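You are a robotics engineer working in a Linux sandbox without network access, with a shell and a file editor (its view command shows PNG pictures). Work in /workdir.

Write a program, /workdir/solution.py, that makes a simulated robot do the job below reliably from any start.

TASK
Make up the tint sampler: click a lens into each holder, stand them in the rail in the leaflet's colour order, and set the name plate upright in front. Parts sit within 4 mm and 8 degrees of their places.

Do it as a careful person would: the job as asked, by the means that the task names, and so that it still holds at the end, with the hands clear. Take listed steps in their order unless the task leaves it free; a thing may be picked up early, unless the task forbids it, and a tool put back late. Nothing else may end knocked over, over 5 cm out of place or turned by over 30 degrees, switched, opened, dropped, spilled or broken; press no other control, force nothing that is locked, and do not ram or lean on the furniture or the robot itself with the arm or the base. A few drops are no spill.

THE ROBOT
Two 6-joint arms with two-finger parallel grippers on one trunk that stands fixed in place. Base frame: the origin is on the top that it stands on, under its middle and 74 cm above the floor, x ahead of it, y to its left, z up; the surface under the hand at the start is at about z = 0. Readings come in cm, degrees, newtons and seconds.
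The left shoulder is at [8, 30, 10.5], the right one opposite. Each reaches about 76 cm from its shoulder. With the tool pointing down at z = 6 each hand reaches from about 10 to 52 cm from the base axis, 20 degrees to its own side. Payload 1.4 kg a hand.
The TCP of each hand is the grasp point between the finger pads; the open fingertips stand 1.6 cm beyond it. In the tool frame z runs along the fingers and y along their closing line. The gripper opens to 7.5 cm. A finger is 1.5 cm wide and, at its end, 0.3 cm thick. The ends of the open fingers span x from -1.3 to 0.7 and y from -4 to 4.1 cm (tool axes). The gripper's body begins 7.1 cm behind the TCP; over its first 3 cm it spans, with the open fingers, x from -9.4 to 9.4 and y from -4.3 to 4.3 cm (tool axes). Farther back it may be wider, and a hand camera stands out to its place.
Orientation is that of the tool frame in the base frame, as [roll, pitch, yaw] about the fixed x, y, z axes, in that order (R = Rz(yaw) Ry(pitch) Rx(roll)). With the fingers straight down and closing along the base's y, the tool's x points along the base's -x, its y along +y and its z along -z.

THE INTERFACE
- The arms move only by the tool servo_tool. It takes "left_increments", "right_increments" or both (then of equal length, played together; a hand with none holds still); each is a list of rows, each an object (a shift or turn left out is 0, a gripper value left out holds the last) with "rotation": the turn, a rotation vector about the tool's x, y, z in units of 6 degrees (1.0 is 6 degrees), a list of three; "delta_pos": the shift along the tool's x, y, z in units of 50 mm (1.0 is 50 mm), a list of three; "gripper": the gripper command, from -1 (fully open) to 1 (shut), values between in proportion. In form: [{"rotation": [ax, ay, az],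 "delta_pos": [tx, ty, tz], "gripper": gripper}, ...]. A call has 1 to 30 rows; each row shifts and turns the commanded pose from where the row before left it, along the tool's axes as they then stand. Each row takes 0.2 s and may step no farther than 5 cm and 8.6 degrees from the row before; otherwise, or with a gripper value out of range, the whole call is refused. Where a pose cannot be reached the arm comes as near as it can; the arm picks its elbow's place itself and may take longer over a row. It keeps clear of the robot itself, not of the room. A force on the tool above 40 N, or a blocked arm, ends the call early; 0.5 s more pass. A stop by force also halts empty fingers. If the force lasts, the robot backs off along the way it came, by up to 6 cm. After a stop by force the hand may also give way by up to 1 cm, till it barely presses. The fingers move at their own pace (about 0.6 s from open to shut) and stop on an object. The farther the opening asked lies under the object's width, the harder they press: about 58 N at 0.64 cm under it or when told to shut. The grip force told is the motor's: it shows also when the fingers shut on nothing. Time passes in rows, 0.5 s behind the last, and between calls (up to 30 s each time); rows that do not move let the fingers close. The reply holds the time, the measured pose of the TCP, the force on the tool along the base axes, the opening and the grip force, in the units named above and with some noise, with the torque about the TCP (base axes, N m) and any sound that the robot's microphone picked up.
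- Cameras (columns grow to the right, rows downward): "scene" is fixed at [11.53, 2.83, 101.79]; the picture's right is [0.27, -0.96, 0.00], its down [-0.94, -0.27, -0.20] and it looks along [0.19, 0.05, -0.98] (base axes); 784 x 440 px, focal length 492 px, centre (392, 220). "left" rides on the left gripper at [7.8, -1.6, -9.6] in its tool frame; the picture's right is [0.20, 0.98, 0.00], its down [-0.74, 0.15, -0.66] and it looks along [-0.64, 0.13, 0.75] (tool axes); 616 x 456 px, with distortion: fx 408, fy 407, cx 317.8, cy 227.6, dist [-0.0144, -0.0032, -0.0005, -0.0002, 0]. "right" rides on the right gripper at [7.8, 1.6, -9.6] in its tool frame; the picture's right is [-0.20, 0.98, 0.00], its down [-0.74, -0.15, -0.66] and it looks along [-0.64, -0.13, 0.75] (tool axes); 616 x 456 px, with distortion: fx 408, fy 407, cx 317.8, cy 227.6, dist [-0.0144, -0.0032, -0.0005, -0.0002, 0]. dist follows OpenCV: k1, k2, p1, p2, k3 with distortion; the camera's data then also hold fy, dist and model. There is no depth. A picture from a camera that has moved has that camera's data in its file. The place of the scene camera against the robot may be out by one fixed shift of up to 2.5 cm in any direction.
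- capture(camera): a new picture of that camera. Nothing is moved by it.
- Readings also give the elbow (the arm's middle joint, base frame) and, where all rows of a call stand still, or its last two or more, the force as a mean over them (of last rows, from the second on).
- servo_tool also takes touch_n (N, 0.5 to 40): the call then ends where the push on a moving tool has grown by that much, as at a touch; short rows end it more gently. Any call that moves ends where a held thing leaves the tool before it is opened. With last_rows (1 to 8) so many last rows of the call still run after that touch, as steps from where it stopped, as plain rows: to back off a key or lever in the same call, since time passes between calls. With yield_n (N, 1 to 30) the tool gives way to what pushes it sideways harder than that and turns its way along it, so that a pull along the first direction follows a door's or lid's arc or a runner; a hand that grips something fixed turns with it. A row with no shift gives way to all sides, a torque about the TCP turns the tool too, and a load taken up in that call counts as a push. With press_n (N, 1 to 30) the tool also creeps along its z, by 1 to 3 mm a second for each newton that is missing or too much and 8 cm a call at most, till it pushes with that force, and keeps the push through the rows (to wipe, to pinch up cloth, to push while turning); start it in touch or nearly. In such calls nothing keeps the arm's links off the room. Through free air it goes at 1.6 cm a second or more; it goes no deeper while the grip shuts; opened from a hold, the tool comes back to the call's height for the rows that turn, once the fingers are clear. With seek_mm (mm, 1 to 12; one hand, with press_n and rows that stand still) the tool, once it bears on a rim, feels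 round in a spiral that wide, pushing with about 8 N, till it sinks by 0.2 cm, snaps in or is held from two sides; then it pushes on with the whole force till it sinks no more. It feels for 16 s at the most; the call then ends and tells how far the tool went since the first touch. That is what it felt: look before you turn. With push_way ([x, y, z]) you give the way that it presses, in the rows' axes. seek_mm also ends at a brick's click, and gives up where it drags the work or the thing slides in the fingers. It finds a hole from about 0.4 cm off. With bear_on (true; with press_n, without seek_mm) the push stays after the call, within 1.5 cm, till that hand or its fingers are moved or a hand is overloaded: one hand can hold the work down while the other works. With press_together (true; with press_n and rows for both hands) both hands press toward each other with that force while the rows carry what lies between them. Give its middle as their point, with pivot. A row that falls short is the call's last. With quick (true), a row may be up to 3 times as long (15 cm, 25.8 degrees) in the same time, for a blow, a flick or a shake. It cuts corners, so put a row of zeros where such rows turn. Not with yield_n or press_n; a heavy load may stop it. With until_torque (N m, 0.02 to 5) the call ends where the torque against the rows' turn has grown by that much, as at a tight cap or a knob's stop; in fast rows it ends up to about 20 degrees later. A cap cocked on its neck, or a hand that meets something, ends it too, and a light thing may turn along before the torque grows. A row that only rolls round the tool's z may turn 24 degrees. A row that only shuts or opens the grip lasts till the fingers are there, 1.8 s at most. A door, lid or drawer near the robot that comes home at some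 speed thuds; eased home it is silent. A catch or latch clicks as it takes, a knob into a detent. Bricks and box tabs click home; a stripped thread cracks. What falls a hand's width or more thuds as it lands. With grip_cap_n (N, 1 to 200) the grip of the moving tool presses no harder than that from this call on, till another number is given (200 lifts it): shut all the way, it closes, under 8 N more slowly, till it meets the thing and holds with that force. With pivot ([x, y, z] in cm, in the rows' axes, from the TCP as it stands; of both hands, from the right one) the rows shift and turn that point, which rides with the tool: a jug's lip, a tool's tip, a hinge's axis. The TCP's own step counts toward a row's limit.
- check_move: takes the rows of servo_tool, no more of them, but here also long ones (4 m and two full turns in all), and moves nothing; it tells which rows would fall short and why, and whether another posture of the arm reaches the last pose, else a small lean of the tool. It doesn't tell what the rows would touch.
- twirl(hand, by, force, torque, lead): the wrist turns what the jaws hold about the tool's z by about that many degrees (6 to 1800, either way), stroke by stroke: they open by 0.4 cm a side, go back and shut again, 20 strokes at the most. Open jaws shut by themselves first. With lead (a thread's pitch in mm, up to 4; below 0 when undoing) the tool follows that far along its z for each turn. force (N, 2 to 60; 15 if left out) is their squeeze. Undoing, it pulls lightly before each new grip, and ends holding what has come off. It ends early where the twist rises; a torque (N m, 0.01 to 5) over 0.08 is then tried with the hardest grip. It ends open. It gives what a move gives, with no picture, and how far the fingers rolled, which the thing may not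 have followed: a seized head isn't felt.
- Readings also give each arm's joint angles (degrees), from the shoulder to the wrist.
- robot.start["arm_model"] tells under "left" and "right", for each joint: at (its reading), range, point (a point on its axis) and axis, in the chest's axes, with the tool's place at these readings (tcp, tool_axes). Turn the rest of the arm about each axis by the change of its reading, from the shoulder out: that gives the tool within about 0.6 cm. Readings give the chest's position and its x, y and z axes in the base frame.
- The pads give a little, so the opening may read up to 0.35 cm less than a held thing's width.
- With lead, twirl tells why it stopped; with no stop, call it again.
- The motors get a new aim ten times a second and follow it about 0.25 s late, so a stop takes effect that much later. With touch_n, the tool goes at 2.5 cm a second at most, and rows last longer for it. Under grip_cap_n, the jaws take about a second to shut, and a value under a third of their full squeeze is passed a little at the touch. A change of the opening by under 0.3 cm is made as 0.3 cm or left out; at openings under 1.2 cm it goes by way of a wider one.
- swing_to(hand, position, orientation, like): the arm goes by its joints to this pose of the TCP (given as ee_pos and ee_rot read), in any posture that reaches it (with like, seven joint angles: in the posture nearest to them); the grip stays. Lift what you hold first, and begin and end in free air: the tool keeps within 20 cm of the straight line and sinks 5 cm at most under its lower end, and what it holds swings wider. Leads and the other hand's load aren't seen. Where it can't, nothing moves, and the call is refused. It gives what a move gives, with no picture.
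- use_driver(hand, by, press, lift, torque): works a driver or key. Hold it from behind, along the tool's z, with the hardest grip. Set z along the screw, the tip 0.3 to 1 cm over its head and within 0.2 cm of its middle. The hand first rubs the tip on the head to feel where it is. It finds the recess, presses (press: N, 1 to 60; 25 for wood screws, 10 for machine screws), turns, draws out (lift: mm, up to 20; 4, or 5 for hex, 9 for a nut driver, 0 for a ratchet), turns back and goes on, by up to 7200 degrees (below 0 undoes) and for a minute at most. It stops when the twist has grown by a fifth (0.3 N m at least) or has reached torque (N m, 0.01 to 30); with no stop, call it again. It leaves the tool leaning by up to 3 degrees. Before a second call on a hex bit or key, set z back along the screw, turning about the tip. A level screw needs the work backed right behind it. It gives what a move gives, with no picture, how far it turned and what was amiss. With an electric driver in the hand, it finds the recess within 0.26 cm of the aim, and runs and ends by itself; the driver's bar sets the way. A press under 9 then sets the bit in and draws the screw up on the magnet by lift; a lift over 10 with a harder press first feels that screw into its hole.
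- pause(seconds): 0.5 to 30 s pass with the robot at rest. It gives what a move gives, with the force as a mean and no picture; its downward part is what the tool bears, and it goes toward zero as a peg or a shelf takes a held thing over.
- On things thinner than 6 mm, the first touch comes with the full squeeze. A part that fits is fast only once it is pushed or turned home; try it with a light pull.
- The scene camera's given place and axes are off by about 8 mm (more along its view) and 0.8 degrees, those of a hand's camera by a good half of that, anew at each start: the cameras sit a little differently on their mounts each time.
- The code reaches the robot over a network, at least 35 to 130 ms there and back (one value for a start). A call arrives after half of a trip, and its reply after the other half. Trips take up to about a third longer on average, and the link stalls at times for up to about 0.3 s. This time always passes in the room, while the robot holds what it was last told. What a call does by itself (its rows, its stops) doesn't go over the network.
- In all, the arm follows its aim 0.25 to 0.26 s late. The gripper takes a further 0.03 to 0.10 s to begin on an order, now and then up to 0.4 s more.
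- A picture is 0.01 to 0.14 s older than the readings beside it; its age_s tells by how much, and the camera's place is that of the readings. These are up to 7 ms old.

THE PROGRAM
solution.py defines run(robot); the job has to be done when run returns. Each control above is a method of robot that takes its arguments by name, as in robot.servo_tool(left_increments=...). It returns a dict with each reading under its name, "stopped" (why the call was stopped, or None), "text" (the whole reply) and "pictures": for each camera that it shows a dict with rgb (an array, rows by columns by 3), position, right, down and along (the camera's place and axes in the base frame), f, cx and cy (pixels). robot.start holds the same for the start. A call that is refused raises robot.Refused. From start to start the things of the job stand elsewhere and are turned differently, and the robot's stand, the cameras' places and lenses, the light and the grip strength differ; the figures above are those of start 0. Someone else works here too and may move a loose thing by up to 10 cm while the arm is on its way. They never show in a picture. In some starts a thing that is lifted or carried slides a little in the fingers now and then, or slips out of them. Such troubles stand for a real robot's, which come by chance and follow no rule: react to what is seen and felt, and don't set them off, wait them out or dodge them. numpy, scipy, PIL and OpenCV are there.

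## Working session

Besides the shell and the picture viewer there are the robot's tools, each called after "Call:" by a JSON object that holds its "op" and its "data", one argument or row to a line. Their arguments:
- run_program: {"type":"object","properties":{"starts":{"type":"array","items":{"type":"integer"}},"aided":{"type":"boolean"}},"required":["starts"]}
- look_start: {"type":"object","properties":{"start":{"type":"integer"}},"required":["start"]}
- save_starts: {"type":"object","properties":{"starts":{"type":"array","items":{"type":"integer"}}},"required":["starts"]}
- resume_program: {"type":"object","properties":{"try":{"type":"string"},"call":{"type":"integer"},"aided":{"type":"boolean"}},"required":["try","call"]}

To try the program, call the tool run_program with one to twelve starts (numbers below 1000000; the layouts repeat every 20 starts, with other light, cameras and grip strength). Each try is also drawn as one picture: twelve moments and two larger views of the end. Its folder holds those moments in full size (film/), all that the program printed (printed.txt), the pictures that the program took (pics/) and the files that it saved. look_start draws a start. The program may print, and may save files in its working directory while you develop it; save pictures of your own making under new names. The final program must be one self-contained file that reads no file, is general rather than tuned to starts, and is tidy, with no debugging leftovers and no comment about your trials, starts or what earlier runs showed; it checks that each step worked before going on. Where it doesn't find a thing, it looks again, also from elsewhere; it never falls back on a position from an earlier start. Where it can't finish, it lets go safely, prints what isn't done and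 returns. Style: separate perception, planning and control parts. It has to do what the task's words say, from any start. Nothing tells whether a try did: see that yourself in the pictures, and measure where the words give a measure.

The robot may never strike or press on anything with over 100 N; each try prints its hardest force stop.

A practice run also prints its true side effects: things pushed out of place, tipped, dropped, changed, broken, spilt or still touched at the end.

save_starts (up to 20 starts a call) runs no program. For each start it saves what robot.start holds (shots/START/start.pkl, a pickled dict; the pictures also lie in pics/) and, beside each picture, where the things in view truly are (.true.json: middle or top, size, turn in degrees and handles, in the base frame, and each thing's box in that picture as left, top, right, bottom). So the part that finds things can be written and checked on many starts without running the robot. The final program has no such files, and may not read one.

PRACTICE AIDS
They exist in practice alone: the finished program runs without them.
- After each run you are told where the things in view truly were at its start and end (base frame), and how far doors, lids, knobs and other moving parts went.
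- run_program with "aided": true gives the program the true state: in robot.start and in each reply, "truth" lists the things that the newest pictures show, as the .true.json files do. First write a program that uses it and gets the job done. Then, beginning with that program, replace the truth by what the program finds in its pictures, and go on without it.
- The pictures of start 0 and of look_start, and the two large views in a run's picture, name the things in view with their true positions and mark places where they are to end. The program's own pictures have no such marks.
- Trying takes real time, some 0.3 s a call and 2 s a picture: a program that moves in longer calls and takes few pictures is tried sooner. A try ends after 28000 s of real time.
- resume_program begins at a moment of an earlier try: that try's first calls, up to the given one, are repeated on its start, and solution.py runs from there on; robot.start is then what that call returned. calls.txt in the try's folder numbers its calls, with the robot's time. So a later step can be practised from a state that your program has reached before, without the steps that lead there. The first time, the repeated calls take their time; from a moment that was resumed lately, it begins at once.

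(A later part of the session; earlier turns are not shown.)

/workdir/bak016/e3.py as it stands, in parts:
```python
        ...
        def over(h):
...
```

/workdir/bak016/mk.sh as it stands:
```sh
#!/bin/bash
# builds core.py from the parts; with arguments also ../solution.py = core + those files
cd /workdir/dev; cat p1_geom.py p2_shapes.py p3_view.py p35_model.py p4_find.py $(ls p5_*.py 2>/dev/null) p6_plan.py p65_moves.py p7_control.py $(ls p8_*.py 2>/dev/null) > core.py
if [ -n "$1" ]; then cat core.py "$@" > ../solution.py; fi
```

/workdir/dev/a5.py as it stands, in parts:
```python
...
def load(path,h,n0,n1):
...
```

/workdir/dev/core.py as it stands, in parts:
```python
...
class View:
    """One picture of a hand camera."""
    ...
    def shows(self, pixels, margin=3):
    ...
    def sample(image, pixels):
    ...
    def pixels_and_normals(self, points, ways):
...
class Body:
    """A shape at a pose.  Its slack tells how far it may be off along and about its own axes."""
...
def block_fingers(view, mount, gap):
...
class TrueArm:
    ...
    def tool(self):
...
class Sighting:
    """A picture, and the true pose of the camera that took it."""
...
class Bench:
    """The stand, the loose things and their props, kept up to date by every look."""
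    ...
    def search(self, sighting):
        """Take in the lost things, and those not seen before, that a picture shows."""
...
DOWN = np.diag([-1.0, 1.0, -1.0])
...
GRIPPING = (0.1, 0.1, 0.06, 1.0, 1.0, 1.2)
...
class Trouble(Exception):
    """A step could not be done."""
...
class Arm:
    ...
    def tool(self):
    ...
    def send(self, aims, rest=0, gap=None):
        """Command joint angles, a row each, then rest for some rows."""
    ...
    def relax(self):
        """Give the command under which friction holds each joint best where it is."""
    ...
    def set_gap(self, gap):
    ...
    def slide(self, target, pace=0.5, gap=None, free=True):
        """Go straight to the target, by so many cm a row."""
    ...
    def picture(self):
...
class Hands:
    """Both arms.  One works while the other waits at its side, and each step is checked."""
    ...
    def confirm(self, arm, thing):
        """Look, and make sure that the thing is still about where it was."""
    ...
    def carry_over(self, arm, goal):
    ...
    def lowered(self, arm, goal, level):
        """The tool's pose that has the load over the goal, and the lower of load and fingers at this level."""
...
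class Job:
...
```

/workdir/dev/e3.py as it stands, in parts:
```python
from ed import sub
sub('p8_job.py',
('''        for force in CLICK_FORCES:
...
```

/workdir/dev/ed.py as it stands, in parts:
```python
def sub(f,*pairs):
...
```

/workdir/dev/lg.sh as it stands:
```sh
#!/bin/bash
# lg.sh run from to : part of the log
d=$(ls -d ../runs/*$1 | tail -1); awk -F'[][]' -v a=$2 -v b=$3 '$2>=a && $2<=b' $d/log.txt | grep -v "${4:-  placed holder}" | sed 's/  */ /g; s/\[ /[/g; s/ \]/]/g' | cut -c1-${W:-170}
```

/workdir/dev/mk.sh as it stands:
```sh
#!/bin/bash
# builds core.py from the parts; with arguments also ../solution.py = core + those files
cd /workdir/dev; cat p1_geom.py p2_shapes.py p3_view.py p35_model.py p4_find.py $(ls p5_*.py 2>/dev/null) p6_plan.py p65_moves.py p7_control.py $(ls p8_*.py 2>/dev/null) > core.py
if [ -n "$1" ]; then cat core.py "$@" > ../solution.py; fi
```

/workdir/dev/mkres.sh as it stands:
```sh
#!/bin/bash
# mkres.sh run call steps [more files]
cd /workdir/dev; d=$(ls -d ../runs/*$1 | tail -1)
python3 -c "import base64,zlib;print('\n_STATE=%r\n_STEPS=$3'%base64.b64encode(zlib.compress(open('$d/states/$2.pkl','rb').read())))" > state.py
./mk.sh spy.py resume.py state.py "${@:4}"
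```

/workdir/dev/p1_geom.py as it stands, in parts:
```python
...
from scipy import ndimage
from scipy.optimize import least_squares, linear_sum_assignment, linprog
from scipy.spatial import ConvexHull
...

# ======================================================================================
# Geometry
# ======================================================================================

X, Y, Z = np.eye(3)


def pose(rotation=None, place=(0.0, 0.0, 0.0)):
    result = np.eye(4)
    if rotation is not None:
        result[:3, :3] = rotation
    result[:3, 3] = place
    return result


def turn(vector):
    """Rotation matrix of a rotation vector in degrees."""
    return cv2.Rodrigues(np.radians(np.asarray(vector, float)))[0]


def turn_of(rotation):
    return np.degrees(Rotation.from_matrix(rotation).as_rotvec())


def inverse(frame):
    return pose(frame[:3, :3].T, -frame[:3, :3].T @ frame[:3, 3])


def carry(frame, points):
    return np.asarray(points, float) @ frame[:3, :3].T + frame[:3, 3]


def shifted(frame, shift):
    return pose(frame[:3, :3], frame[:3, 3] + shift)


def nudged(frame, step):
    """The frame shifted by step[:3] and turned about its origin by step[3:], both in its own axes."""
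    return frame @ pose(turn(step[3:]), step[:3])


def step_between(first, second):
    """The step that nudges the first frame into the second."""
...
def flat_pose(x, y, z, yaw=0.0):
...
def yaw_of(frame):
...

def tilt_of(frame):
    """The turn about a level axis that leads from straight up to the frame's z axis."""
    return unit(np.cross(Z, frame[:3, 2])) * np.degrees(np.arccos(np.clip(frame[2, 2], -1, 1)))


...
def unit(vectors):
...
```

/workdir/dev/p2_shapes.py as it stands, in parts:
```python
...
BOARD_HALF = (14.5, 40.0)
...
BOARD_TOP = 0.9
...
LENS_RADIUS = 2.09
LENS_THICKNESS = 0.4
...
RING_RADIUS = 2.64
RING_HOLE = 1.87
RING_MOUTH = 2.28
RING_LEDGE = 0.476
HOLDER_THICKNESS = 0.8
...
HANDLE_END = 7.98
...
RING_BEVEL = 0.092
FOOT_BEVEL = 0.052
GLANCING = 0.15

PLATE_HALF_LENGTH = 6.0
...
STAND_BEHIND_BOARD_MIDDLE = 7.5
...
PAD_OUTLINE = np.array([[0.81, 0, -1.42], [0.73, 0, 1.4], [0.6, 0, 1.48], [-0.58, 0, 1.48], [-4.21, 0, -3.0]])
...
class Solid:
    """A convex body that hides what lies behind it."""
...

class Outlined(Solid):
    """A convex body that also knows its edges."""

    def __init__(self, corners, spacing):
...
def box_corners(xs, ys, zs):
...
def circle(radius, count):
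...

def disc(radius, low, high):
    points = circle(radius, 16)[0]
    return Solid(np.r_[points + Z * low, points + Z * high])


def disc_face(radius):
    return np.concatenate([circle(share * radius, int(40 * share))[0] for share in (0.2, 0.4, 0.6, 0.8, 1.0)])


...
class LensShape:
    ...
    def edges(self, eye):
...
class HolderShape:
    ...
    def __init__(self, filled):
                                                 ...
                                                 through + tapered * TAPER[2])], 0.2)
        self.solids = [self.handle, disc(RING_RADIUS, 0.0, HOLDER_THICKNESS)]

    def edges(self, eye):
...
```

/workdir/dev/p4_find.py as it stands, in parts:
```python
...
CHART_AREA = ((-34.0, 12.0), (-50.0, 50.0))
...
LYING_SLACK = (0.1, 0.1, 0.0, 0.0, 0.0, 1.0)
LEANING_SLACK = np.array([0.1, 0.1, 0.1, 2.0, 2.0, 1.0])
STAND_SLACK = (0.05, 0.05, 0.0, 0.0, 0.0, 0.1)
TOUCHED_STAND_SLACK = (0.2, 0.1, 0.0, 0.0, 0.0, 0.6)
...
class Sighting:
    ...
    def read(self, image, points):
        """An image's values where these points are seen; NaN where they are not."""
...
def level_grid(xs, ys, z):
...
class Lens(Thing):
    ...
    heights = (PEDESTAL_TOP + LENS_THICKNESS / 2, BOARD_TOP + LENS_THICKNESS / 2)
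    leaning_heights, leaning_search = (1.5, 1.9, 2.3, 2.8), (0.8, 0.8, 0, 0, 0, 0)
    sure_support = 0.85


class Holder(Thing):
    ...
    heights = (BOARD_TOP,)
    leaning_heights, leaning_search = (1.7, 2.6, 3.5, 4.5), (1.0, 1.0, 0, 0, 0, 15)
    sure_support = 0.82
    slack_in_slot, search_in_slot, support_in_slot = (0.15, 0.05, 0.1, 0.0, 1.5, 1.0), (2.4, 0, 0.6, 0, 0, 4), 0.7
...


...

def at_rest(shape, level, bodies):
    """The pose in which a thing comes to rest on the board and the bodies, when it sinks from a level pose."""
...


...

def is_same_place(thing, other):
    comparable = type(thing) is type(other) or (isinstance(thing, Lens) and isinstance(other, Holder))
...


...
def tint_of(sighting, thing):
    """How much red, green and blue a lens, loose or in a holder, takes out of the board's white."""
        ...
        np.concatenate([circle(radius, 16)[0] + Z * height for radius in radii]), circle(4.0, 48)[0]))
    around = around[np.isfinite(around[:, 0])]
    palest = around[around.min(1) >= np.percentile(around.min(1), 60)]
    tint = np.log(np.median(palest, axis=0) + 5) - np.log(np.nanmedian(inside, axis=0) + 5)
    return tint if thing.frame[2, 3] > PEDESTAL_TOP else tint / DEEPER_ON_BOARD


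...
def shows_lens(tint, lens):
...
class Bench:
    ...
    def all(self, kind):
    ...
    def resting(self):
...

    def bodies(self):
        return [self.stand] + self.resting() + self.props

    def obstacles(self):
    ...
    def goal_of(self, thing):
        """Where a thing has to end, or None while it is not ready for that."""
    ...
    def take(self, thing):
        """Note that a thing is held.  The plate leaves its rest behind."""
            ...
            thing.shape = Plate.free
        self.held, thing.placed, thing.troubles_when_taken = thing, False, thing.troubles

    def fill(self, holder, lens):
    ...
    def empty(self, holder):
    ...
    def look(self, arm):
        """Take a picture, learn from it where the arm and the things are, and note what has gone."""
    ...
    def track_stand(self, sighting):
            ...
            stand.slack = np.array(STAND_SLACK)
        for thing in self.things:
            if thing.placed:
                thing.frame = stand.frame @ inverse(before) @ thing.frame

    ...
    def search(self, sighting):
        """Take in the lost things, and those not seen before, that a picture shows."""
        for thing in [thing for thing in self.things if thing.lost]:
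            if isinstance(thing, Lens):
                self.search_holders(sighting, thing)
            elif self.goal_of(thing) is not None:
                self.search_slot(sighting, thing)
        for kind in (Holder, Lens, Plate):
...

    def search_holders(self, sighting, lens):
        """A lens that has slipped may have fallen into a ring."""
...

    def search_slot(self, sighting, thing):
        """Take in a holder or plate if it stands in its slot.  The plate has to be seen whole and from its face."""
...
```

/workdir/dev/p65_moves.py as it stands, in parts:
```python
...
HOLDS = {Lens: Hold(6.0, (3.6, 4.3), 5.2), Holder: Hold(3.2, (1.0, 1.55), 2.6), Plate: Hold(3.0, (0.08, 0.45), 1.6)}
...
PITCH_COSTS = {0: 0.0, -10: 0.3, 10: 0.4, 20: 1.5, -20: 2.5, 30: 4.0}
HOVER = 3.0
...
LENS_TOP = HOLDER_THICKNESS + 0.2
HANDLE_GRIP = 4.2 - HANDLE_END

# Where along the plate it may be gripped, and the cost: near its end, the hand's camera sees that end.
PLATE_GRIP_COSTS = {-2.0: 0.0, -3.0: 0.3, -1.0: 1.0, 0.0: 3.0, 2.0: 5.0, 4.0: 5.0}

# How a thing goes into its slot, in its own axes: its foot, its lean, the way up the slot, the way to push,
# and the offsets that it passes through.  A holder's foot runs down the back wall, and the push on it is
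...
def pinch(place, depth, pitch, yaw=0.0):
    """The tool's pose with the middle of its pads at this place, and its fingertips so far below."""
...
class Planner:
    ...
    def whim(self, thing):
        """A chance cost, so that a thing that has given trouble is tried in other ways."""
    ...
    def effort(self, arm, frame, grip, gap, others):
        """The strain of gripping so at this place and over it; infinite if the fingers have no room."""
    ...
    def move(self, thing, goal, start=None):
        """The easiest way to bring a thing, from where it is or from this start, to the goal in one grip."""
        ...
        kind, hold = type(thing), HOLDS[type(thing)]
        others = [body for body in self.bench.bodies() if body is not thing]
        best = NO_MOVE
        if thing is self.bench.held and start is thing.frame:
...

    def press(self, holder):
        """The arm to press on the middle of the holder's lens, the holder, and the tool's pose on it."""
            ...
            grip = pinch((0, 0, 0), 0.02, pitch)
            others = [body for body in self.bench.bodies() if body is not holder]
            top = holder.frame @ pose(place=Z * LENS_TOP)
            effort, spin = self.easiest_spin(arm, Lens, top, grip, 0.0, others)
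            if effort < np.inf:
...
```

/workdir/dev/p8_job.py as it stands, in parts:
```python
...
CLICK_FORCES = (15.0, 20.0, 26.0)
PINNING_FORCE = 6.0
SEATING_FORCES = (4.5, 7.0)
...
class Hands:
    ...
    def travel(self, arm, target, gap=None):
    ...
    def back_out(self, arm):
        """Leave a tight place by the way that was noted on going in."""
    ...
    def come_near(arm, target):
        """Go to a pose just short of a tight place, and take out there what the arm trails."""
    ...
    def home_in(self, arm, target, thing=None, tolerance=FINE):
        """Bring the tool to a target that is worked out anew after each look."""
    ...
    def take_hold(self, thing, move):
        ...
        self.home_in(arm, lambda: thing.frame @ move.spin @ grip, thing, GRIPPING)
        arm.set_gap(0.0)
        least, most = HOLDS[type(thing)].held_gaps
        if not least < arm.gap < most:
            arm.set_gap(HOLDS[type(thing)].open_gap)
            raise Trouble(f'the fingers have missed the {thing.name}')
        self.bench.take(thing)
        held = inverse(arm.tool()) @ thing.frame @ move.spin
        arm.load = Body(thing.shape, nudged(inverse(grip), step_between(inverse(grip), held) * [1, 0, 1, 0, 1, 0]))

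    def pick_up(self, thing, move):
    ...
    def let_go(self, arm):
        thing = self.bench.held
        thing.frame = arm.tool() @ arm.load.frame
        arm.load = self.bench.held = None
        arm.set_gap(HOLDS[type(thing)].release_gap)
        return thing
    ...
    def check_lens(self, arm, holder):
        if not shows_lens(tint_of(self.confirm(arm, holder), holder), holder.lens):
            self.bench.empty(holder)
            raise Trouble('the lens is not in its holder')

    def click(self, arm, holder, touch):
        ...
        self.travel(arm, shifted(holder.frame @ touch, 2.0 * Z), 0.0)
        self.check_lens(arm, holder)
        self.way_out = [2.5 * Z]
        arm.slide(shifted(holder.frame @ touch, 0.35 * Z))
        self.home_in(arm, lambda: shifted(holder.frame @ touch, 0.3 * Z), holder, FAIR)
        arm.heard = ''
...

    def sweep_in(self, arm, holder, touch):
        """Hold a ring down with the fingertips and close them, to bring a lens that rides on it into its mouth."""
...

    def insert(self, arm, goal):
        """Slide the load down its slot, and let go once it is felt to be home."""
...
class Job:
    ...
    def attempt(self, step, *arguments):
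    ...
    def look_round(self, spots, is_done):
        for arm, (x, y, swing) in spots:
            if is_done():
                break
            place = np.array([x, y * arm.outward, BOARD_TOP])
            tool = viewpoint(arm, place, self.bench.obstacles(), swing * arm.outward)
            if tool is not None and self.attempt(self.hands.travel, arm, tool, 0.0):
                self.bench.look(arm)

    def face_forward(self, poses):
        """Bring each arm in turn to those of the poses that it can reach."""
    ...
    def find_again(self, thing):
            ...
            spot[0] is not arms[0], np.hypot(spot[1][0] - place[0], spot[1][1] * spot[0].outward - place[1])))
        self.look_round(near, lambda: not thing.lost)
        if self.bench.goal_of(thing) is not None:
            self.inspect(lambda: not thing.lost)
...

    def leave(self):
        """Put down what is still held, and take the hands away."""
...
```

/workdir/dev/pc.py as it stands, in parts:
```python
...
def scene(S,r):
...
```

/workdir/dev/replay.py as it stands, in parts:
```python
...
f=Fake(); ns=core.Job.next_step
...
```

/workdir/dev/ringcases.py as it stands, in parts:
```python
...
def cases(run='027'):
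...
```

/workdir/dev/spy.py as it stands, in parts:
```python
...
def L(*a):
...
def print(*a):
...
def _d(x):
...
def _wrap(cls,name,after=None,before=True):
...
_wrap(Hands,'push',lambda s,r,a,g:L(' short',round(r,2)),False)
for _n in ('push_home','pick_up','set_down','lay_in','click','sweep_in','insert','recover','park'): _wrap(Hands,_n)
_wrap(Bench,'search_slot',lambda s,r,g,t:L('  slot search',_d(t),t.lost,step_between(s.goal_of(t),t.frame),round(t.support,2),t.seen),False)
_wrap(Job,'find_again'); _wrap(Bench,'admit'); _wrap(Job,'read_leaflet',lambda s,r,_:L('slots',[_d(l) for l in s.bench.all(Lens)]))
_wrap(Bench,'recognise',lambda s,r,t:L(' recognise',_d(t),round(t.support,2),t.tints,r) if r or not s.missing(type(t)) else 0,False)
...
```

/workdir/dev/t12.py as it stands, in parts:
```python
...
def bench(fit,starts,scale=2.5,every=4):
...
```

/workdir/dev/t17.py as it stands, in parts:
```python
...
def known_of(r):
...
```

```bash
cd /workdir/dev; export OMP_NUM_THREADS=1 OPENBLAS_NUM_THREADS=1; cat keep.py; (python3 replay.py 026_start236 200 > o1.txt 2>&1 &) ; (python3 replay.py 026_start247 200 > o2.txt 2>&1 &); W=130 ./lg.sh 026_start236 105 135 look; W=130 ./lg.sh 026_start247 75 100 look
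```

```text
import io,os
def _shapes(job=None):
    d={'lens':Lens.bare,'holder':Holder.bare,'filled':Holder.filled,'plate':Plate.bare,'free':Plate.free}
    return d
class _P(pickle.Pickler):
    def persistent_id(s,o):
        if isinstance(o,(StandShape,BoardShape)): return type(o).__name__
        if type(o).__name__ in('Spy','Fake'): return 'robot'
        for k,v in _shapes().items():
            if o is v: return k
def _keep(job,call,folder='.'):
    job.planner.strains={}
    b=io.BytesIO(); _P(b).dump(job); os.makedirs(folder+'/states',exist_ok=True); open(f'{folder}/states/{call}.pkl','wb').write(b.getvalue())
[105] confirmed holder3@[-12. -25.2 0.9]/-2 0.75 73 [0.4 0.77 0.15]
[105] PICK_UP lens2@[-4.9 26.96 2.3]/0 move(left 0.3 pitch 0)
[105] PARK right
[108] confirmed lens2@[-4.88 26.97 2.3]/0 1.0 56 
[112] settled 0.1 from [-0.04 0.01 0.11] in 2 to 0.8
[113] confirmed lens2@[-4.88 26.98 2.3]/0 1.0 56 
[116] LAY_IN left holderNone@[-11.95 16.75 0.9]/-4 [-11.95 16.75 2.21]/-29
[118] confirmed holderNone@[-11.94 16.79 0.9]/-4 0.89 83 
[119] REPLY stopped in row 6 (left hand): the held thing left the tool; the commanded pose is now the measured one None
[119] PRINT Trouble: the left arm stopped: stopped in row 6 (left hand): the held thing left the tool; the commanded pose is now t
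[119] RECOVER
[122] FIND_AGAIN lens2@[-11.9 16.7 3.5]/-29
[126] CLICK left holder2@[-11.94 16.76 0.9]/-4 [0.02 -0.01 2.46]/155
[128] confirmed holder2@[-11.96 16.76 0.9]/-4 0.91 78 [0.05 0.58 0.35]
[131] settled 0.12 from [0.01 0.02 0.13] in 2 to 0.4
[132] confirmed holder2@[-11.96 16.74 0.9]/-4 0.93 81 [0.04 0.55 0.33]
[133] press 15 force [1.79 -0.68 19.8] off [0.07 -0.04 0.07] 
[134] press 20 force [0.74 -0.16 24.03] off [0.05 -0.03 0.05] 
[135] press 26 force [0.62 0.03 28.24] off [-0.11 0.04 -0.13] 
[76] confirmed lens5@[-4.92 -26.98 2.3]/-6 1.0 56 
[79] settled 0.1 from [-0.04 0.06 0.06] in 1 to 0.8
[80] confirmed lens5@[-4.89 -27. 2.3]/-6 1.0 56 
[83] LAY_IN right holderNone@[-11.96 -25.17 0.9]/-2 [-11.96 -25.19 2.21]/26
[85] confirmed holderNone@[-11.97 -25.14 0.9]/-2 0.93 82 
[86] REPLY stopped in row 4 (right hand): the held thing left the tool; the commanded pose is now the measured one None
[86] PRINT Trouble: the right arm stopped: stopped in row 4 (right hand): the held thing left the tool; the commanded pose is now 
[86] RECOVER
[89] FIND_AGAIN lens5@[-11.46 -24.94 4.33]/26
[95] CLICK right holder5@[-12. -25.16 0.9]/-2 [0.02 0.01 2.46]/-152
[97] confirmed holder5@[-11.98 -25.18 0.9]/-2 0.94 69 [1.06 0.48 0.84]
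[99] settled 0.12 from [0.11 -0. 0.18] in 1 to 0.3
[100] confirmed holder5@[-11.97 -25.18 0.9]/-2 0.94 80 [1.21 0.5 0.95]
```

Call:
{"op": "run_program", "data": {
  "starts": [300]
}}

```text
start 300: the program ran to its end; ended at 920 s after 572 calls; force stops 0; side effects: none; picture: runs/028_start300/film.png
truly, at the start (base frame, cm): black lens holder middle [28.7, 32.1, 1.3], turned -87.0 degrees; black lens holder middle [28.7, 24.0, 1.3], turned -94.0 degrees; black lens holder middle [28.7, 15.3, 1.3], turned -88.0 degrees; black lens holder middle [28.7, 7.0, 1.3], turned -90.0 degrees; black lens holder middle [28.7, -1.3, 1.3], turned -93.0 degrees; black lens holder middle [28.7, -10.0, 1.3], turned -86.0 degrees; cream name plate middle [28.5, -27.5, 2.6], turned 0.0 degrees; yellow lens middle [46.0, 41.5, 2.3], turned -90.0 degrees; orange lens middle [46.0, -20.0, 2.3], turned -90.0 degrees; pink lens middle [38.5, 34.0, 2.3], turned -90.0 degrees; purple lens middle [38.5, -27.5, 2.3], turned -90.0 degrees; blue lens middle [46.0, 34.0, 2.3], turned -90.0 degrees; green lens middle [38.5, -20.0, 2.3], turned -90.0 degrees; grey lens middle [38.5, 41.5, 2.3], turned -90.0 degrees; oak sample stand middle [43.5, 7.0, 3.5], turned -90.0 degrees; lens sample board middle [36.0, 7.0, 1.1], turned -90.0 degrees
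truly, at the end (base frame, cm): black lens holder middle [46.5, 12.8, 7.4], turned -90.0 degrees; black lens holder middle [46.5, 1.2, 7.4], turned -90.0 degrees; black lens holder middle [46.5, 24.4, 7.4], turned -90.0 degrees; black lens holder middle [46.6, -10.4, 7.4], turned -90.0 degrees; black lens holder middle [46.5, 18.6, 7.4], turned -90.0 degrees; black lens holder middle [46.5, 7.0, 7.4], turned -90.0 degrees; black lens holder middle [46.5, -4.6, 7.4], turned -90.0 degrees; cream name plate middle [39.5, 6.9, 4.2], turned 90.0 degrees; yellow lens middle [48.3, 24.4, 9.5], turned -127.0 degrees; orange lens middle [48.3, 18.6, 9.5], turned -61.0 degrees; pink lens middle [48.3, 12.8, 9.5], turned -93.0 degrees; purple lens middle [48.3, 7.0, 9.5], turned -68.0 degrees; blue lens middle [48.3, 1.2, 9.5], turned -100.0 degrees; green lens middle [48.3, -4.6, 9.5], turned -83.0 degrees; grey lens middle [48.3, -10.4, 9.5], turned -143.0 degrees; lens sample board middle [36.0, 7.0, 1.1], turned -90.0 degrees
The tint sampler is made up.
```

```bash
cd /workdir/dev; cat o1.txt o2.txt | tail -5; ls ../runs/026_start236/states ../runs/026_start247/states; cat > e8.py <<'EOF'
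from ed import sub
sub('p1_geom.py',("from scipy.optimize import least_squares, linear_sum_assignment, linprog","from scipy.optimize import least_squares, linear_sum_assignment"),
('''def tilt_of(frame):
    """The turn about a level axis that leads from straight up to the frame's z axis."""
    return unit(np.cross(Z, frame[:3, 2])) * np.degrees(np.arccos(np.clip(frame[2, 2], -1, 1)))
''','''def tilt_to(way):
    """The turn about a level axis that leads from straight up to this direction."""
    return unit(np.cross(Z, way)) * np.degrees(np.arccos(np.clip(way[2], -1, 1)))
'''))
sub('p2_shapes.py',
("GLANCING = 0.15\n","""# Radii, and the height of a ring without a lens at each.
RING_PROFILE = ((RING_HOLE, 2.02, 2.11, RING_MOUTH, RING_RADIUS - RING_BEVEL, RING_RADIUS),
                (RING_LEDGE, RING_LEDGE, 0.6, HOLDER_THICKNESS, HOLDER_THICKNESS, HOLDER_THICKNESS - RING_BEVEL))
GLANCING = 0.15
"""),
('''class Outlined(Solid):''','''class OpenRing(Solid):
    """A level ring.  It hides as a disc does, but things can sink into it."""

    def tops(self, frame, places):
        radii = np.linalg.norm((places - frame[:3, 3])[:, :2], axis=1)
        return frame[2, 3] + np.interp(radii, *RING_PROFILE, left=0.0, right=0.0)


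class Outlined(Solid):'''),
('''def disc(radius, low, high):
    points = circle(radius, 16)[0]
    return Solid(np.r_[points + Z * low, points + Z * high])


def disc_face(radius):
    return np.concatenate([circle(share * radius, int(40 * share))[0] for share in (0.2, 0.4, 0.6, 0.8, 1.0)])
''','''def disc(radius, low, high, kind=Solid):
    points = circle(radius, 16)[0]
    return kind(np.r_[points + Z * low, points + Z * high])


def disc_face(radius):
    inner = [circle(share * radius, int(50 * share))[0] for share in (0.16, 0.32, 0.48, 0.64, 0.8)]
    return np.concatenate(inner + [circle(radius, 60)[0]])
'''),
("disc(RING_RADIUS, 0.0, HOLDER_THICKNESS)]","disc(RING_RADIUS, 0.0, HOLDER_THICKNESS, Solid if filled else OpenRing)]"))
s=open('p4_find.py').read()
a=s.index('def at_rest'); b=s.index('def is_same_place')
s=s[:a]+s[b:]
a=s.index('    def search_holders'); b=s.index('    def search_slot')
s=s[:a]+'''    def search_fallen(self, sightings, lens):
        """Note where a lens lies if pictures show it lying on other things.  It counts as lost till it is held."""
        others = self.bodies(but=lens)
        taken = [body for body in others if body.shape in (Lens.bare, Holder.filled)]

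        def may_be_it(frame):
            is_free = all(np.linalg.norm((frame - body.frame)[:2, 3]) > 0.7 for body in taken)
            return is_free and any(shows_lens(tint_of(sighting, Lens(Lens.bare, frame)), lens) for sighting in sightings)

        frame = fallen_pose(sightings, lens, Relief(others), may_be_it)
        if frame is None or (not lens.lost and np.linalg.norm(tilt_to(frame[:3, 2])) < 3):
            return False
        lens.frame, lens.lost = frame, True
        return True

'''+s[b:]
open('p4_find.py','w').write(s)
sub('p4_find.py',
("LEANING_SLACK = np.array([0.1, 0.1, 0.1, 2.0, 2.0, 1.0])\n",""),
("    leaning_heights, leaning_search = (1.5, 1.9, 2.3, 2.8), (0.8, 0.8, 0, 0, 0, 0)\n",""),
("    leaning_heights, leaning_search = (1.7, 2.6, 3.5, 4.5), (1.0, 1.0, 0, 0, 0, 15)\n",""),
('''        for thing in [thing for thing in self.things if thing.lost]:
            if isinstance(thing, Lens):
                self.search_holders(sighting, thing)
            elif self.goal_of(thing) is not None:
''','''        for thing in self.things:
            if thing.lost and self.goal_of(thing) is not None:
'''),
('''    def bodies(self):
        return [self.stand] + self.resting() + self.props
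''','''    def bodies(self, but=None):
        return [body for body in [self.stand] + self.resting() + self.props if body is not but]
'''),
("        self.held, thing.placed, thing.troubles_when_taken = thing, False, thing.troubles\n",
 "        self.held, thing.troubles_when_taken = thing, thing.troubles\n        thing.lost = thing.placed = False\n"),
('''    around = around[np.isfinite(around[:, 0])]
''','''    around = around[np.isfinite(around[:, 0])]
    if not len(around) or np.isnan(inside).all():
        return np.zeros(3)
'''),
('''# ======================================================================================
# Perception: what is known about the bench
''','''# ======================================================================================
# Perception: finding a thing that has fallen on others
# ======================================================================================

# The stages of the search: how far it goes, in which steps, the pictures' blur, and how many places it keeps.
FALLEN_SEARCH = ((6.0, 0.4, 3.0, 6), (0.4, 0.1, 1.2, 3), (0.09, 0.03, 0.8, 1))
CLEAR_CHANGE = 0.12
CLEAR_OUTLINE = 0.8


class Relief:
    """How high the board and the bodies on it reach."""

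    CELL = 0.03

    def __init__(self, bodies):
        xs, ys = (np.arange(low, high, self.CELL) for low, high in CHART_AREA)
        self.chart = BOARD_TOP * np.outer(abs(xs + STAND_BEHIND_BOARD_MIDDLE) < BOARD_HALF[0], abs(ys) < BOARD_HALF[1])
        for body in bodies:
            for solid in body.shape.solids:
                rows, columns = (slice(min(at), max(at) + 1) for at in self.cells(carry(body.frame, solid.corners)))
                part, places = self.chart[rows, columns], level_grid(xs[rows], ys[columns], 0.0)
                np.maximum(part, solid.tops(body.frame, places.reshape(-1, 3)).reshape(part.shape), out=part)

    def cells(self, places):
        cells = np.round((places[:, :2] - np.array(CHART_AREA)[:, 0]) / self.CELL).astype(int)
        return tuple(np.clip(cells, 0, np.array(self.chart.shape) - 1).T)

    def under(self, places):
        return self.chart[self.cells(places)]

    def rest(self, shape, level):
        """The pose in which a thing comes to rest when it sinks from a level pose."""
        frame = level
        for _ in range(2):
            places, balance = carry(frame, shape.underside), carry(frame, shape.balance)
            planes = ConvexHull(np.r_[np.c_[(places - balance)[:, :2], self.under(places)], [-Z]]).equations
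            roofs = planes[planes[:, 2] > 0.1]
            heights = -roofs[:, 3] / roofs[:, 2]
            frame = pose(turn(tilt_to(roofs[heights.argmin(), :3])) @ level[:3, :3], level[:3, 3])
            frame[2, 3] += heights.min() - carry(frame, shape.balance)[2]
        return frame


def outline_clearness(sighting, image, shape, frame, blur):
    """How much of a shape's outline lies on a change of colour in the image, from 0 to 1."""
    view, to_camera = sighting.view, inverse(sighting.camera) @ frame
    points, ways, _ = shape.edges(inverse(to_camera)[:3, 3])
    pixels, normals = view.pixels_and_normals(carry(to_camera, points), ways @ to_camera[:3, :3].T)
    change = view.sample(image, pixels + 1.3 * blur * normals) - view.sample(image, pixels - 1.3 * blur * normals)
    return np.mean(np.tanh(np.linalg.norm(change, axis=1) / CLEAR_CHANGE) * view.shows(pixels))


def fallen_pose(sightings, thing, relief, may_be_it):
    """The pose of rest, near where a thing was last, in which all the pictures show its outline; or None."""
    found = [(0.0, thing.frame)] if sightings else []
    for span, step, blur, keep in FALLEN_SEARCH:
        images = [cv2.GaussianBlur(np.log(sighting.view.smooth + 10), (0, 0), 0.7 * blur) for sighting in sightings]
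        offsets, peaks = np.arange(-span, span + step / 2, step), []
        for _, seed in found:
            frames = [relief.rest(thing.shape, flat_pose(x, y, 0.0))
                      for x in seed[0, 3] + offsets for y in seed[1, 3] + offsets]
            merits = np.mean([[outline_clearness(sighting, image, thing.shape, frame, blur) for frame in frames]
                              for sighting, image in zip(sightings, images)], axis=0)
            highest = ndimage.maximum_filter(merits.reshape(len(offsets), -1), 3).ravel()
            peaks += [(merits[i], frames[i]) for i in np.flatnonzero(merits == highest)]
        found = [peak for peak in sorted(peaks, key=lambda peak: -peak[0]) if may_be_it(peak[1])][:keep]
    return found[0][1] if found and found[0][0] > CLEAR_OUTLINE else None


# ======================================================================================
# Perception: what is known about the bench
'''))
s=open('p65_moves.py').read()
s=s.replace("        others = [body for body in self.bench.bodies() if body is not thing]\n","        others = self.bench.bodies(but=thing)\n")
s=s.replace("            others = [body for body in self.bench.bodies() if body is not holder]\n","")
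s=s.replace("top, grip, 0.0, others)","top, grip, 0.0, self.bench.bodies(but=holder))")
open('p65_moves.py','w').write(s)
sub('p65_moves.py',
("HANDLE_GRIP = 4.2 - HANDLE_END\n","""HANDLE_GRIP = 4.2 - HANDLE_END

# The opening with which the fingers come down beside a fallen lens, and the ground that their tips pass over.
FALLEN_LENS_GAP = 5.5
UNDER_FINGERTIPS = box_corners(np.linspace(-0.6, 0.6, 9), np.outer((-1, 1), np.linspace(2.15, 3.05, 10)).ravel(), [0.0])
"""),
('''    def press(self, holder):''','''    def rescue(self, lens):
        """The arm and the tool's pose to pinch a fallen lens: across its slope, where the fingertips bite deepest."""
        others, options = self.bench.bodies(but=lens), []
        relief = Relief(others)
        for yaw in range(0, 360, 6):
            level = flat_pose(*lens.frame[:3, 3], yaw)
            askew = LENS_RADIUS * abs(lens.frame[:3, 2] @ level[:3, 1])
            depth = min(0.3, level[2, 3] - relief.under(carry(level, UNDER_FINGERTIPS)).max())
            bite = depth + LENS_THICKNESS / 2 - askew
            if askew < 0.25 and bite > 0.03:
                for arm, (pitch, cost) in itertools.product(self.arms, PITCH_COSTS.items()):
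                    grip = pinch((0, 0, 0.15 - depth), 0.15, pitch)
                    cost = (0.5 + cost + 4 * askew) / bite + self.effort(arm, level, grip, FALLEN_LENS_GAP, others)
                    options.append((cost + 1.0 * arm.parked + self.whim(lens), arm, level @ grip))
        cost, *best = min(options, key=lambda option: option[0], default=[np.inf])
        if cost == np.inf:
            raise Trouble('no arm can pinch the fallen lens')
        return best

    def press(self, holder):'''))
s=open('p8_job.py').read()
a=s.index('    def sweep_in'); b=s.index('    def insert')
s=s[:a]+s[b:]
open('p8_job.py','w').write(s)
sub('p8_job.py',
("PINNING_FORCE = 6.0","STANDING_FORCE = 4.0"),
('''            self.check_lens(arm, holder)
            for yaw in (45, -45):
                self.sweep_in(arm, holder, flat_pose(0, 0, 0, yaw) @ touch)
''','''            self.bench.empty(holder)
'''),
('''        arm.set_gap(0.0)
        least, most = HOLDS[type(thing)].held_gaps
        if not least < arm.gap < most:
            arm.set_gap(HOLDS[type(thing)].open_gap)
            raise Trouble(f'the fingers have missed the {thing.name}')
        self.bench.take(thing)
        held = inverse(arm.tool()) @ thing.frame @ move.spin
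        arm.load = Body(thing.shape, nudged(inverse(grip), step_between(inverse(grip), held) * [1, 0, 1, 0, 1, 0]))
''','''        arm.relax()
        self.close_on(arm, thing, thing.frame @ move.spin)

    def close_on(self, arm, thing, frame):
        """Shut the fingers on a thing at this pose.  They bring it to their middle and square to their pads."""
        arm.send([], 3, 0.0)
        least, most = HOLDS[type(thing)].held_gaps
        if not least < arm.gap < most:
            arm.set_gap(HOLDS[type(thing)].open_gap)
            raise Trouble(f'the fingers have missed the {thing.name}')
        self.bench.take(thing)
        held = inverse(arm.tool()) @ frame
        across = Y * np.sign(held[1, 1])
        up = unit(held[:3, 2] * [1, 0, 1])
        arm.load = Body(thing.shape, pose(np.c_[np.cross(across, up), across, up], held[:3, 3] * [1, 0, 1]))

    def rescue(self, lens, arm, tool):
        """Pick up a fallen lens, with the fingertips standing on what it lies on."""
        frame = lens.frame @ flat_pose(0, 0, 0, yaw_of((inverse(lens.frame) @ tool)[:, 1:]) - 90)
        self.travel(arm, shifted(tool, HOVER * Z), FALLEN_LENS_GAP)
        self.look(arm)
        self.way_out = [HOVER * Z]
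        self.come_near(arm, shifted(tool, 1.3 * Z))
        arm.slide(shifted(tool, 0.25 * Z))
        self.home_in(arm, lambda: shifted(tool, 0.15 * Z), None, GRIPPING)
        arm.set_gap(2 * RING_MOUTH + 0.2)
        arm.press(tool, PAD_OUTLINE[2:4].mean(0), -Z * STANDING_FORCE)
        lens.lost = True
        self.close_on(arm, lens, frame)
        self.back_out(arm)
'''),
('''                    thing = self.bench.held
                    thing.frame, thing.lost = arm.tool() @ arm.load.frame, True
                    arm.load = self.bench.held = None
''','''                    self.let_go(arm).lost = True
'''),
('''        for arm, (x, y, swing) in spots:
            if is_done():
''','''        sightings = []
        for arm, (x, y, swing) in spots:
            if is_done():
'''),
('''            if tool is not None and self.attempt(self.hands.travel, arm, tool, 0.0):
                self.bench.look(arm)
''','''            if tool is not None and self.attempt(self.hands.travel, arm, tool, 0.0):
                sightings.append(self.bench.look(arm))
        return list(filter(None, sightings))
'''),
('''        self.look_round(near, lambda: not thing.lost)
        if self.bench''','''        sightings = self.look_round(near, lambda: not (thing.lost or isinstance(thing, Lens)))
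        if isinstance(thing, Lens) and self.bench.search_fallen(sightings, thing):
            return self.rescue(thing)
        if self.bench'''),
('''    def leave(self):''','''    def rescue(self, lens):
        """Pick up a fallen lens, unless it lies squarely in a ring, ready to be clicked."""
        for holder in self.bench.all(Holder):
            is_in_mouth = np.linalg.norm((lens.frame - holder.frame)[:2, 3]) < RING_MOUTH - LENS_RADIUS
            if is_in_mouth and holder.lens is None and holder.troubles < 2:
                return self.bench.fill(holder, lens)
        self.hands.rescue(lens, *self.planner.rescue(lens))

    def leave(self):'''))
sub('spy.py',("'click','sweep_in',","'click','rescue',"),
("_wrap(Job,'find_again');","_wrap(Bench,'search_fallen',lambda s,r,g,t:L(' fallen',r,len(g),_d(t),tilt_to(t.frame[:3,2])),False); _wrap(Hands,'close_on',lambda s,r,a,t,f:isinstance(t,Lens) and f[2,3]<2.25 and L(' closed',a.gap,a.load.frame[:3,3],turn_of(a.load.frame[:3,:3]@DOWN)),False)\n_wrap(Job,'find_again');"))
EOF
cp -r /workdir/dev /workdir/bak026 2>/dev/null; pgrep -f replay.py; python3 e8.py && ./mk.sh && python3 -c "import core"
```

```text
Trouble: the holder is not where it was.
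Trouble: the lens has not clicked.
Trouble: the right arm stopped: stopped in row 4 (right hand): the held thing left the tool; the commanded pose is now the measured one.
Trouble: the lens has not clicked.
Trouble: the right arm does not come to rest in its place.
../runs/026_start236/states:
105.pkl
122.pkl
126.pkl
167.pkl
171.pkl
175.pkl
210.pkl
45.pkl
47.pkl
70.pkl
79.pkl
97.pkl

../runs/026_start247/states:
138.pkl
205.pkl
45.pkl
47.pkl
65.pkl
73.pkl
89.pkl
95.pkl
```

```bash
cd /workdir/dev; export OMP_NUM_THREADS=1 OPENBLAS_NUM_THREADS=1; cat > t22.py <<'EOF'
import sys,time,pickle,glob,re,numpy as np,pc,core as S,ringcases as RC,t17
np.set_printoptions(precision=2,suppress=True,linewidth=200)
def bench_of(r):
    pc.scene(S,r); b=S.Bench(); K=t17.known_of(r); b.stand.frame=r['stand']
    b.things=[k for k in K if isinstance(k,S.Thing)]; b.props=[k for k in K[1:] if not isinstance(k,S.Thing)]
    return b
def sight(F,log,r):
    v=S.View(pc.picture(F,log,r['call'])); S.block_fingers(v,r['mount'],r['gap']); return S.Sighting(v,r['tool']@r['mount'])
def merit(G,f): return np.mean([S.outline_clearness(g,S.cv2.GaussianBlur(np.log(g.view.smooth+10),(0,0),0.56),S.Lens.bare,f,0.8) for g in G])
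S.CLEAR_OUTLINE=0.3
def test(name,G,b,at,tint,true,tilt):
    lens=S.Lens(S.Lens.bare,S.flat_pose(*at)); lens.tints=[tint]; lens.lost=True; b.things.append(lens); t0=time.time()
    ok=b.search_fallen(G,lens)
    print(name,len(G),'from',round(np.linalg.norm((true-at)[:2]),1),'z',round(true[2],1),'t',tilt,'|',ok and f"{lens.frame[:3,3]-true} t{np.linalg.norm(S.tilt_to(lens.frame[:3,2])):.0f} m{merit(G,lens.frame):.2f}",f'{time.time()-t0:.0f}s',flush=True)
TINT={}
if __name__=='__main__':
  C=list(RC.cases())
  for k in C: TINT[k['col']]=k['tint']
  if sys.argv[1]=='ring':
    for k in C[::3]:
        b=bench_of(k['rs'][0])
        for h in b.all(S.Holder):
            if np.linalg.norm((h.frame-k['ring'])[:2,3])<0.5: h.shape=S.Holder.bare
        test(k['run']+k['col'][:4],[sight(k['F'],k['log'],r) for r in k['rs'][:3]],b,k['at'],k['tint'],k['true'],k['tilt'])
  else:
    for run,F,log,c,kind,at,true,tilt,rs in t17.cases([d[8:] for d in sorted(glob.glob('../runs/025*'))]):
        if kind!='lens': print(run,c,kind,true,tilt); continue
        l=[l for l in open(glob.glob('../runs/'+run)[0]+'/log.txt') if l.startswith(f'[{c}] DROP')][0]; col=RC.COL[int(re.search(r'lens(\d)',l)[1])]
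        rs=[r for r in rs if r['held'] is None]
        test(run[-3:]+col[:4],[sight(F,log,r) for r in rs],bench_of(rs[0]),at,TINT[col],true,tilt)
EOF
(python3 t22.py ring > o1.txt 2>&1 &); python3 t22.py other 2>&1 | tail -30; sleep 20; cat o1.txt
```

```text
025_start230 552 holder [-6.6  7.1  3.6] 20
231gree 3 from 0.3 z 1.7 t 19 | [ 0.06 -0.03  0.06] t19 m1.00 3s
231purp 3 from 0.3 z 1.9 t 22 | [ 0.15  0.   -0.07] t21 m1.00 3s
025_start231 565 holder [-5.7 12.7  3.1] 11
025_start231 746 holder [ -5.3 -11.9   3.2] 12
025_start231 929 holder [-10.5 -10.6   3. ] 10
232gree 3 from 0.4 z 2.1 t 30 | [-0.09 -0.01  0.01] t29 m1.00 2s
232oran 3 from 0.5 z 2.1 t 30 | [-0.11 -0.03 -0.07] t27 m1.00 3s
025_start232 773 holder [-6.5 -7.3  3.6] 23
025_start232 1155 holder [-4.7  6.4  3.8] 18
233yell 3 from 0.1 z 1.7 t 19 | [-0.01 -0.02  0.06] t19 m1.00 2s
234gree 3 from 0.1 z 1.9 t 0 | [0.11 0.03 0.  ] t0 m0.93 4s
234purp 3 from 0.3 z 1.8 t 19 | [ 0.03  0.08 -0.04] t19 m1.00 3s
234yell 3 from 0.6 z 2.3 t 36 | [-0.03 -0.07 -0.  ] t34 m0.99 3s
025_start234 640 holder [-5.1 -6.1  3.7] 20
025_start234 808 holder [-5.9 12.6  3.1] 11
235purp 3 from 0.3 z 2.0 t 27 | [ 0.03  0.07 -0.01] t25 m1.00 3s
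235pink 3 from 0.4 z 2.1 t 30 | [ 0.07 -0.03 -0.07] t26 m0.99 3s
025_start235 508 holder [-3.3 17.6  5.1] 20
025_start235 870 holder [ -4.1 -14.4   4.3] 21
025_start235 1051 holder [-6.7  3.8  3.7] 16
025_start235 1232 holder [-6.4  7.3  4.2] 24
248pink 3 from 0.1 z 1.8 t 13 | [0.1  0.04 0.03] t17 m0.99 3s
248oran 3 from 0.2 z 1.7 t 8 | [0.1  0.03 0.06] t8 m1.00 3s
248purp 3 from 0.2 z 1.8 t 20 | [ 0.08 -0.01  0.04] t18 m0.98 3s
249blue 3 from 0.2 z 1.7 t 7 | [0.06 0.   0.05] t6 m1.00 2s
249purp 3 from 0.1 z 1.7 t 10 | [ 0.07 -0.03  0.08] t12 m0.99 2s
250pink 3 from 0.3 z 1.7 t 13 | [-0.03 -0.06  0.08] t11 m0.98 3s
250oran 3 from 0.1 z 1.9 t 0 | [ 0.1 -0.1  0. ] t0 m1.00 5s
251yell 3 from 0.1 z 1.8 t 3 | [ 0.09 -0.04 -0.05] t6 m1.00 2s
251pink 3 from 0.1 z 1.7 t 15 | [ 0.09 -0.03  0.08] t11 m1.00 3s
251oran 3 from 0.1 z 1.7 t 7 | [0.08 0.07 0.05] t6 m1.00 3s
252oran 3 from 0.5 z 1.8 t 20 | [-0.14 -0.02 -0.01] t19 m0.97 3s
252blue 3 from 0.2 z 1.8 t 22 | [-0.07 -0.07  0.09] t21 m1.00 3s
253pink 3 from 0.1 z 1.8 t 20 | [0.02 0.01 0.05] t18 m0.98 3s
253grey 3 from 0.3 z 1.7 t 11 | [-0.01 -0.08  0.07] t11 m0.95 2s
```

```bash
cd /workdir/dev; ./mkres.sh 026_start236 122 3; sed -n 120,124p ../runs/026_start236/calls.txt | cut -c1-150
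```

```text
120 209.7 s servo_tool
121 212.0 s servo_tool
122 213.0 s servo_tool
123 215.2 s servo_tool
124 215.3 s capture
```

Call:
{"op": "resume_program", "data": {
  "try": "026_start236",
  "call": 122,
  "aided": true
}}

```text
start 236: the program ran to its end; ended at 278 s after 34 calls; force stops 0; side effects: none; picture: runs/029_start236/film.png
truly, at the start (base frame, cm): black lens holder middle [28.7, 22.1, 1.3], turned -87.0 degrees; black lens holder middle [28.7, 14.0, 1.3], turned -94.0 degrees; black lens holder middle [28.7, 5.3, 1.3], turned -88.0 degrees; black lens holder middle [28.7, -3.0, 1.3], turned -90.0 degrees; black lens holder middle [28.7, -11.3, 1.3], turned -93.0 degrees; black lens holder middle [28.7, -20.0, 1.3], turned -86.0 degrees; black lens holder middle [28.7, -28.1, 1.3], turned -92.0 degrees; cream name plate middle [28.5, -37.5, 2.6], turned 0.0 degrees; yellow lens middle [46.0, 31.5, 2.3], turned -90.0 degrees; orange lens middle [46.0, -30.0, 2.3], turned -90.0 degrees; pink lens middle [38.5, 24.0, 2.3], turned -90.0 degrees; purple lens middle [38.5, -37.5, 2.3], turned -90.0 degrees; blue lens middle [46.0, 24.0, 2.3], turned -90.0 degrees; green lens middle [38.5, -30.0, 2.3], turned -90.0 degrees; grey lens middle [38.5, 31.5, 2.3], turned -90.0 degrees; oak sample stand middle [43.5, -3.0, 3.5], turned -90.0 degrees
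truly, at the end (base frame, cm): black lens holder middle [28.7, 22.1, 1.3], turned -87.0 degrees; black lens holder middle [28.6, 14.1, 1.3], turned -94.0 degrees; black lens holder middle [28.7, 5.3, 1.3], turned -88.0 degrees; black lens holder middle [28.7, -3.0, 1.3], turned -90.0 degrees; black lens holder middle [28.7, -11.3, 1.3], turned -93.0 degrees; black lens holder middle [28.7, -20.0, 1.3], turned -86.0 degrees; black lens holder middle [28.7, -28.1, 1.3], turned -92.0 degrees; cream name plate middle [28.5, -37.5, 2.6], turned 0.0 degrees; yellow lens middle [46.0, 31.5, 2.3], turned -90.0 degrees; orange lens middle [46.0, -30.0, 2.3], turned -90.0 degrees; pink lens middle [31.4, 22.2, 1.6], turned -35.0 degrees; purple lens middle [31.4, -28.2, 1.6], turned -73.0 degrees; green lens middle [31.4, -19.8, 1.6], turned -67.0 degrees; grey lens middle [38.5, 31.5, 2.3], turned -90.0 degrees; lens sample board middle [36.0, -3.0, 1.1], turned -90.0 degrees; oak sample stand middle [43.5, -3.0, 3.5], turned -90.0 degrees
[34] left: ['4 lenses are not clicked in', '7 holders are not in the rail', '1 name plate is not in its place']
```

```bash
cd /workdir/dev; W=200 ./lg.sh 029_start236 0 40
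```

```text
[0] FIND_AGAIN lens2@[-11.9 16.7 3.5]/-29
[2] look left [-0. 0.04 -0.01 -0.04 -0.04 -0.03] stand [0.16 -0.02] 0.03 0.9 392 LOST lens2@[-11.9 16.7 3.5]/-29
[4] look left [0.06 -0.02 -0.03 0.05 0.07 -0.09] stand [0.15 -0.02] -0.0 0.92 208 LOST lens2@[-11.9 16.7 3.5]/-29
[6] look left [-0.01 0.08 -0.03 -0.18 -0.01 0.01] stand [0.12 -0.] 0.04 0.75 136 LOST lens2@[-11.9 16.7 3.5]/-29
[6] fallen True 3 lens2@[-11.7 16.43 1.77]/1 [-9.45 -7.03 0.]
[6] RESCUE lens2@[-11.7 16.43 1.77]/1 left [-11.69 16.42 3.18]/126
[8] look left [0.02 0. 0.02 -0.02 0.04 0.01] stand [0.14 -0.01] 0.03 0.82 172 LOST lens2@[-11.7 16.43 1.77]/1
[11] settled 0.1 from [0.11 0.07 -0.04] in 1 to 0.6
[12] look left [0.02 0.04 -0.01 -0.09 0.02 -0.03] stand [0.11 -0.04] 0.06 0.61 74 LOST lens2@[-11.7 16.43 1.77]/1
[15] press 4 force [2.46 -0.73 9.04] off [0.12 -0. 0.06] 
[16] closed 3.98 [0.1 -0. 1.5] [0. -12.14 0.]
[17] PICK_UP lens2@[-11.7 16.43 1.77]/1 move(left 0.3 pitch -)
[17] LAY_IN left holderNone@[-11.99 25.17 0.9]/3 [-11.99 25.17 2.21]/18
[19] look left [-0.02 0.03 0. -0.04 -0.04 -0.05] load [-0.02 0.01 0. 0.05 -0.03 -0.] 0.95 3.98 stand [0.13 -0.06] 0.03 0.76 67
[19] confirmed holderNone@[-11.98 25.16 0.9]/3 0.86 80 
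[22] settled 0.05 from [0.03 0.05 0.09] in 1 to 0.6
[23] look left [-0.01 -0.01 -0.01 0. -0.05 -0.] load [0. 0. 0. 0. 0. 0.] 0.95 3.98 stand [0.13 -0.06] 0.03 0.46 26
[23] confirmed holderNone@[-11.94 25.17 0.9]/3 0.9 68 
[25] let go lens2@[-11.92 25.14 2.11]/18 
[26] CLICK left holder2@[-11.94 25.17 0.9]/3 [0.02 -0. 2.46]/165
[28] look left [0.02 -0. -0.01 0.01 0.04 -0.02] stand [0.15 -0.04] 0.01 0.79 73
[28] confirmed holder2@[-11.96 25.17 0.9]/3 0.85 78 [0.09 0.64 0.39]
[30] settled 0.12 from [-0.12 0.15 -0.04] in 1 to 0.4
[31] look left [-0.02 0.09 -0.01 -0.07 -0.05 -0.23] stand [0.09 -0.09] 0.05 0.65 60
[31] confirmed holder2@[-12. 25.1 0.9]/3 0.91 78 [0.08 0.63 0.38]
[32] REPLY None snap
[32] press 15 force [1.18 0.01 17.1] off [0.15 0.08 -0.01] snap
[34] look left [0.01 -0.01 -0.02 0.01 -0.01 0.01] stand [0.12 -0.06] 0.0 0.78 85
[34] confirmed holder2@[-11.99 25.14 0.9]/3 0.82 76 [0.08 0.65 0.4]
[34] PRINT left: ['4 lenses are not clicked in', '7 holders are not in the rail', '1 name plate is not in its place']
[34] cpu 19
```

```bash
cd /workdir/dev; cat > ringdrop.py <<'EOF'

# practice only: let each lens fall once near its ring, to try the recovery
_rng=None; _dropped=set(); _lay=Hands.lay_in
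def _lay_in(s,arm,holder,goal):
    global _rng
    _rng=_rng or np.random.default_rng(int(abs(_spy.start['left_ee_pos'][2])*1000))
    lens=s.bench.held
    if id(lens) in _dropped: return _lay(s,arm,holder,goal)
    _dropped.add(id(lens))
    s.carry_over(arm,goal); s.confirm(arm,holder); s.way_out=[2.0*Z]
    r=_rng.choice([0.0,0.25,0.3,0.4,0.5,0.6,0.8,1.1,1.6,2.4,3.2]); a=_rng.uniform(0,6.283); h=_rng.uniform(0.6,2.8)
    s.come_near(arm,shifted(s.lowered(arm,goal,BOARD_TOP+HOLDER_THICKNESS+h),r*np.array([np.cos(a),np.sin(a),0])))
    L('DROP',_d(lens),'at',_d(arm.tool()@arm.load.frame),'path',0,'off',r,h,'tint',lens.tint)
    if r==0: holder.troubles=2
    arm.send([],3,6.0); arm.send([],3,0.0)
    raise Trouble('dropped on purpose')
Hands.lay_in=_lay_in
_ns=Job.next_step
def _ns2(s):
    r=_ns(s)
    if r is None or r[0]==s.place: raise Trouble('enough')
    return r
Job.next_step=_ns2
_pr=print
def print(*a):
    if 'on purpose' in a[0] or 'enough' in a[0]: L('PRINT',*a)
    else: _pr(*a)
EOF
./mk.sh spy.py ringdrop.py
```

```text
(no output)
```

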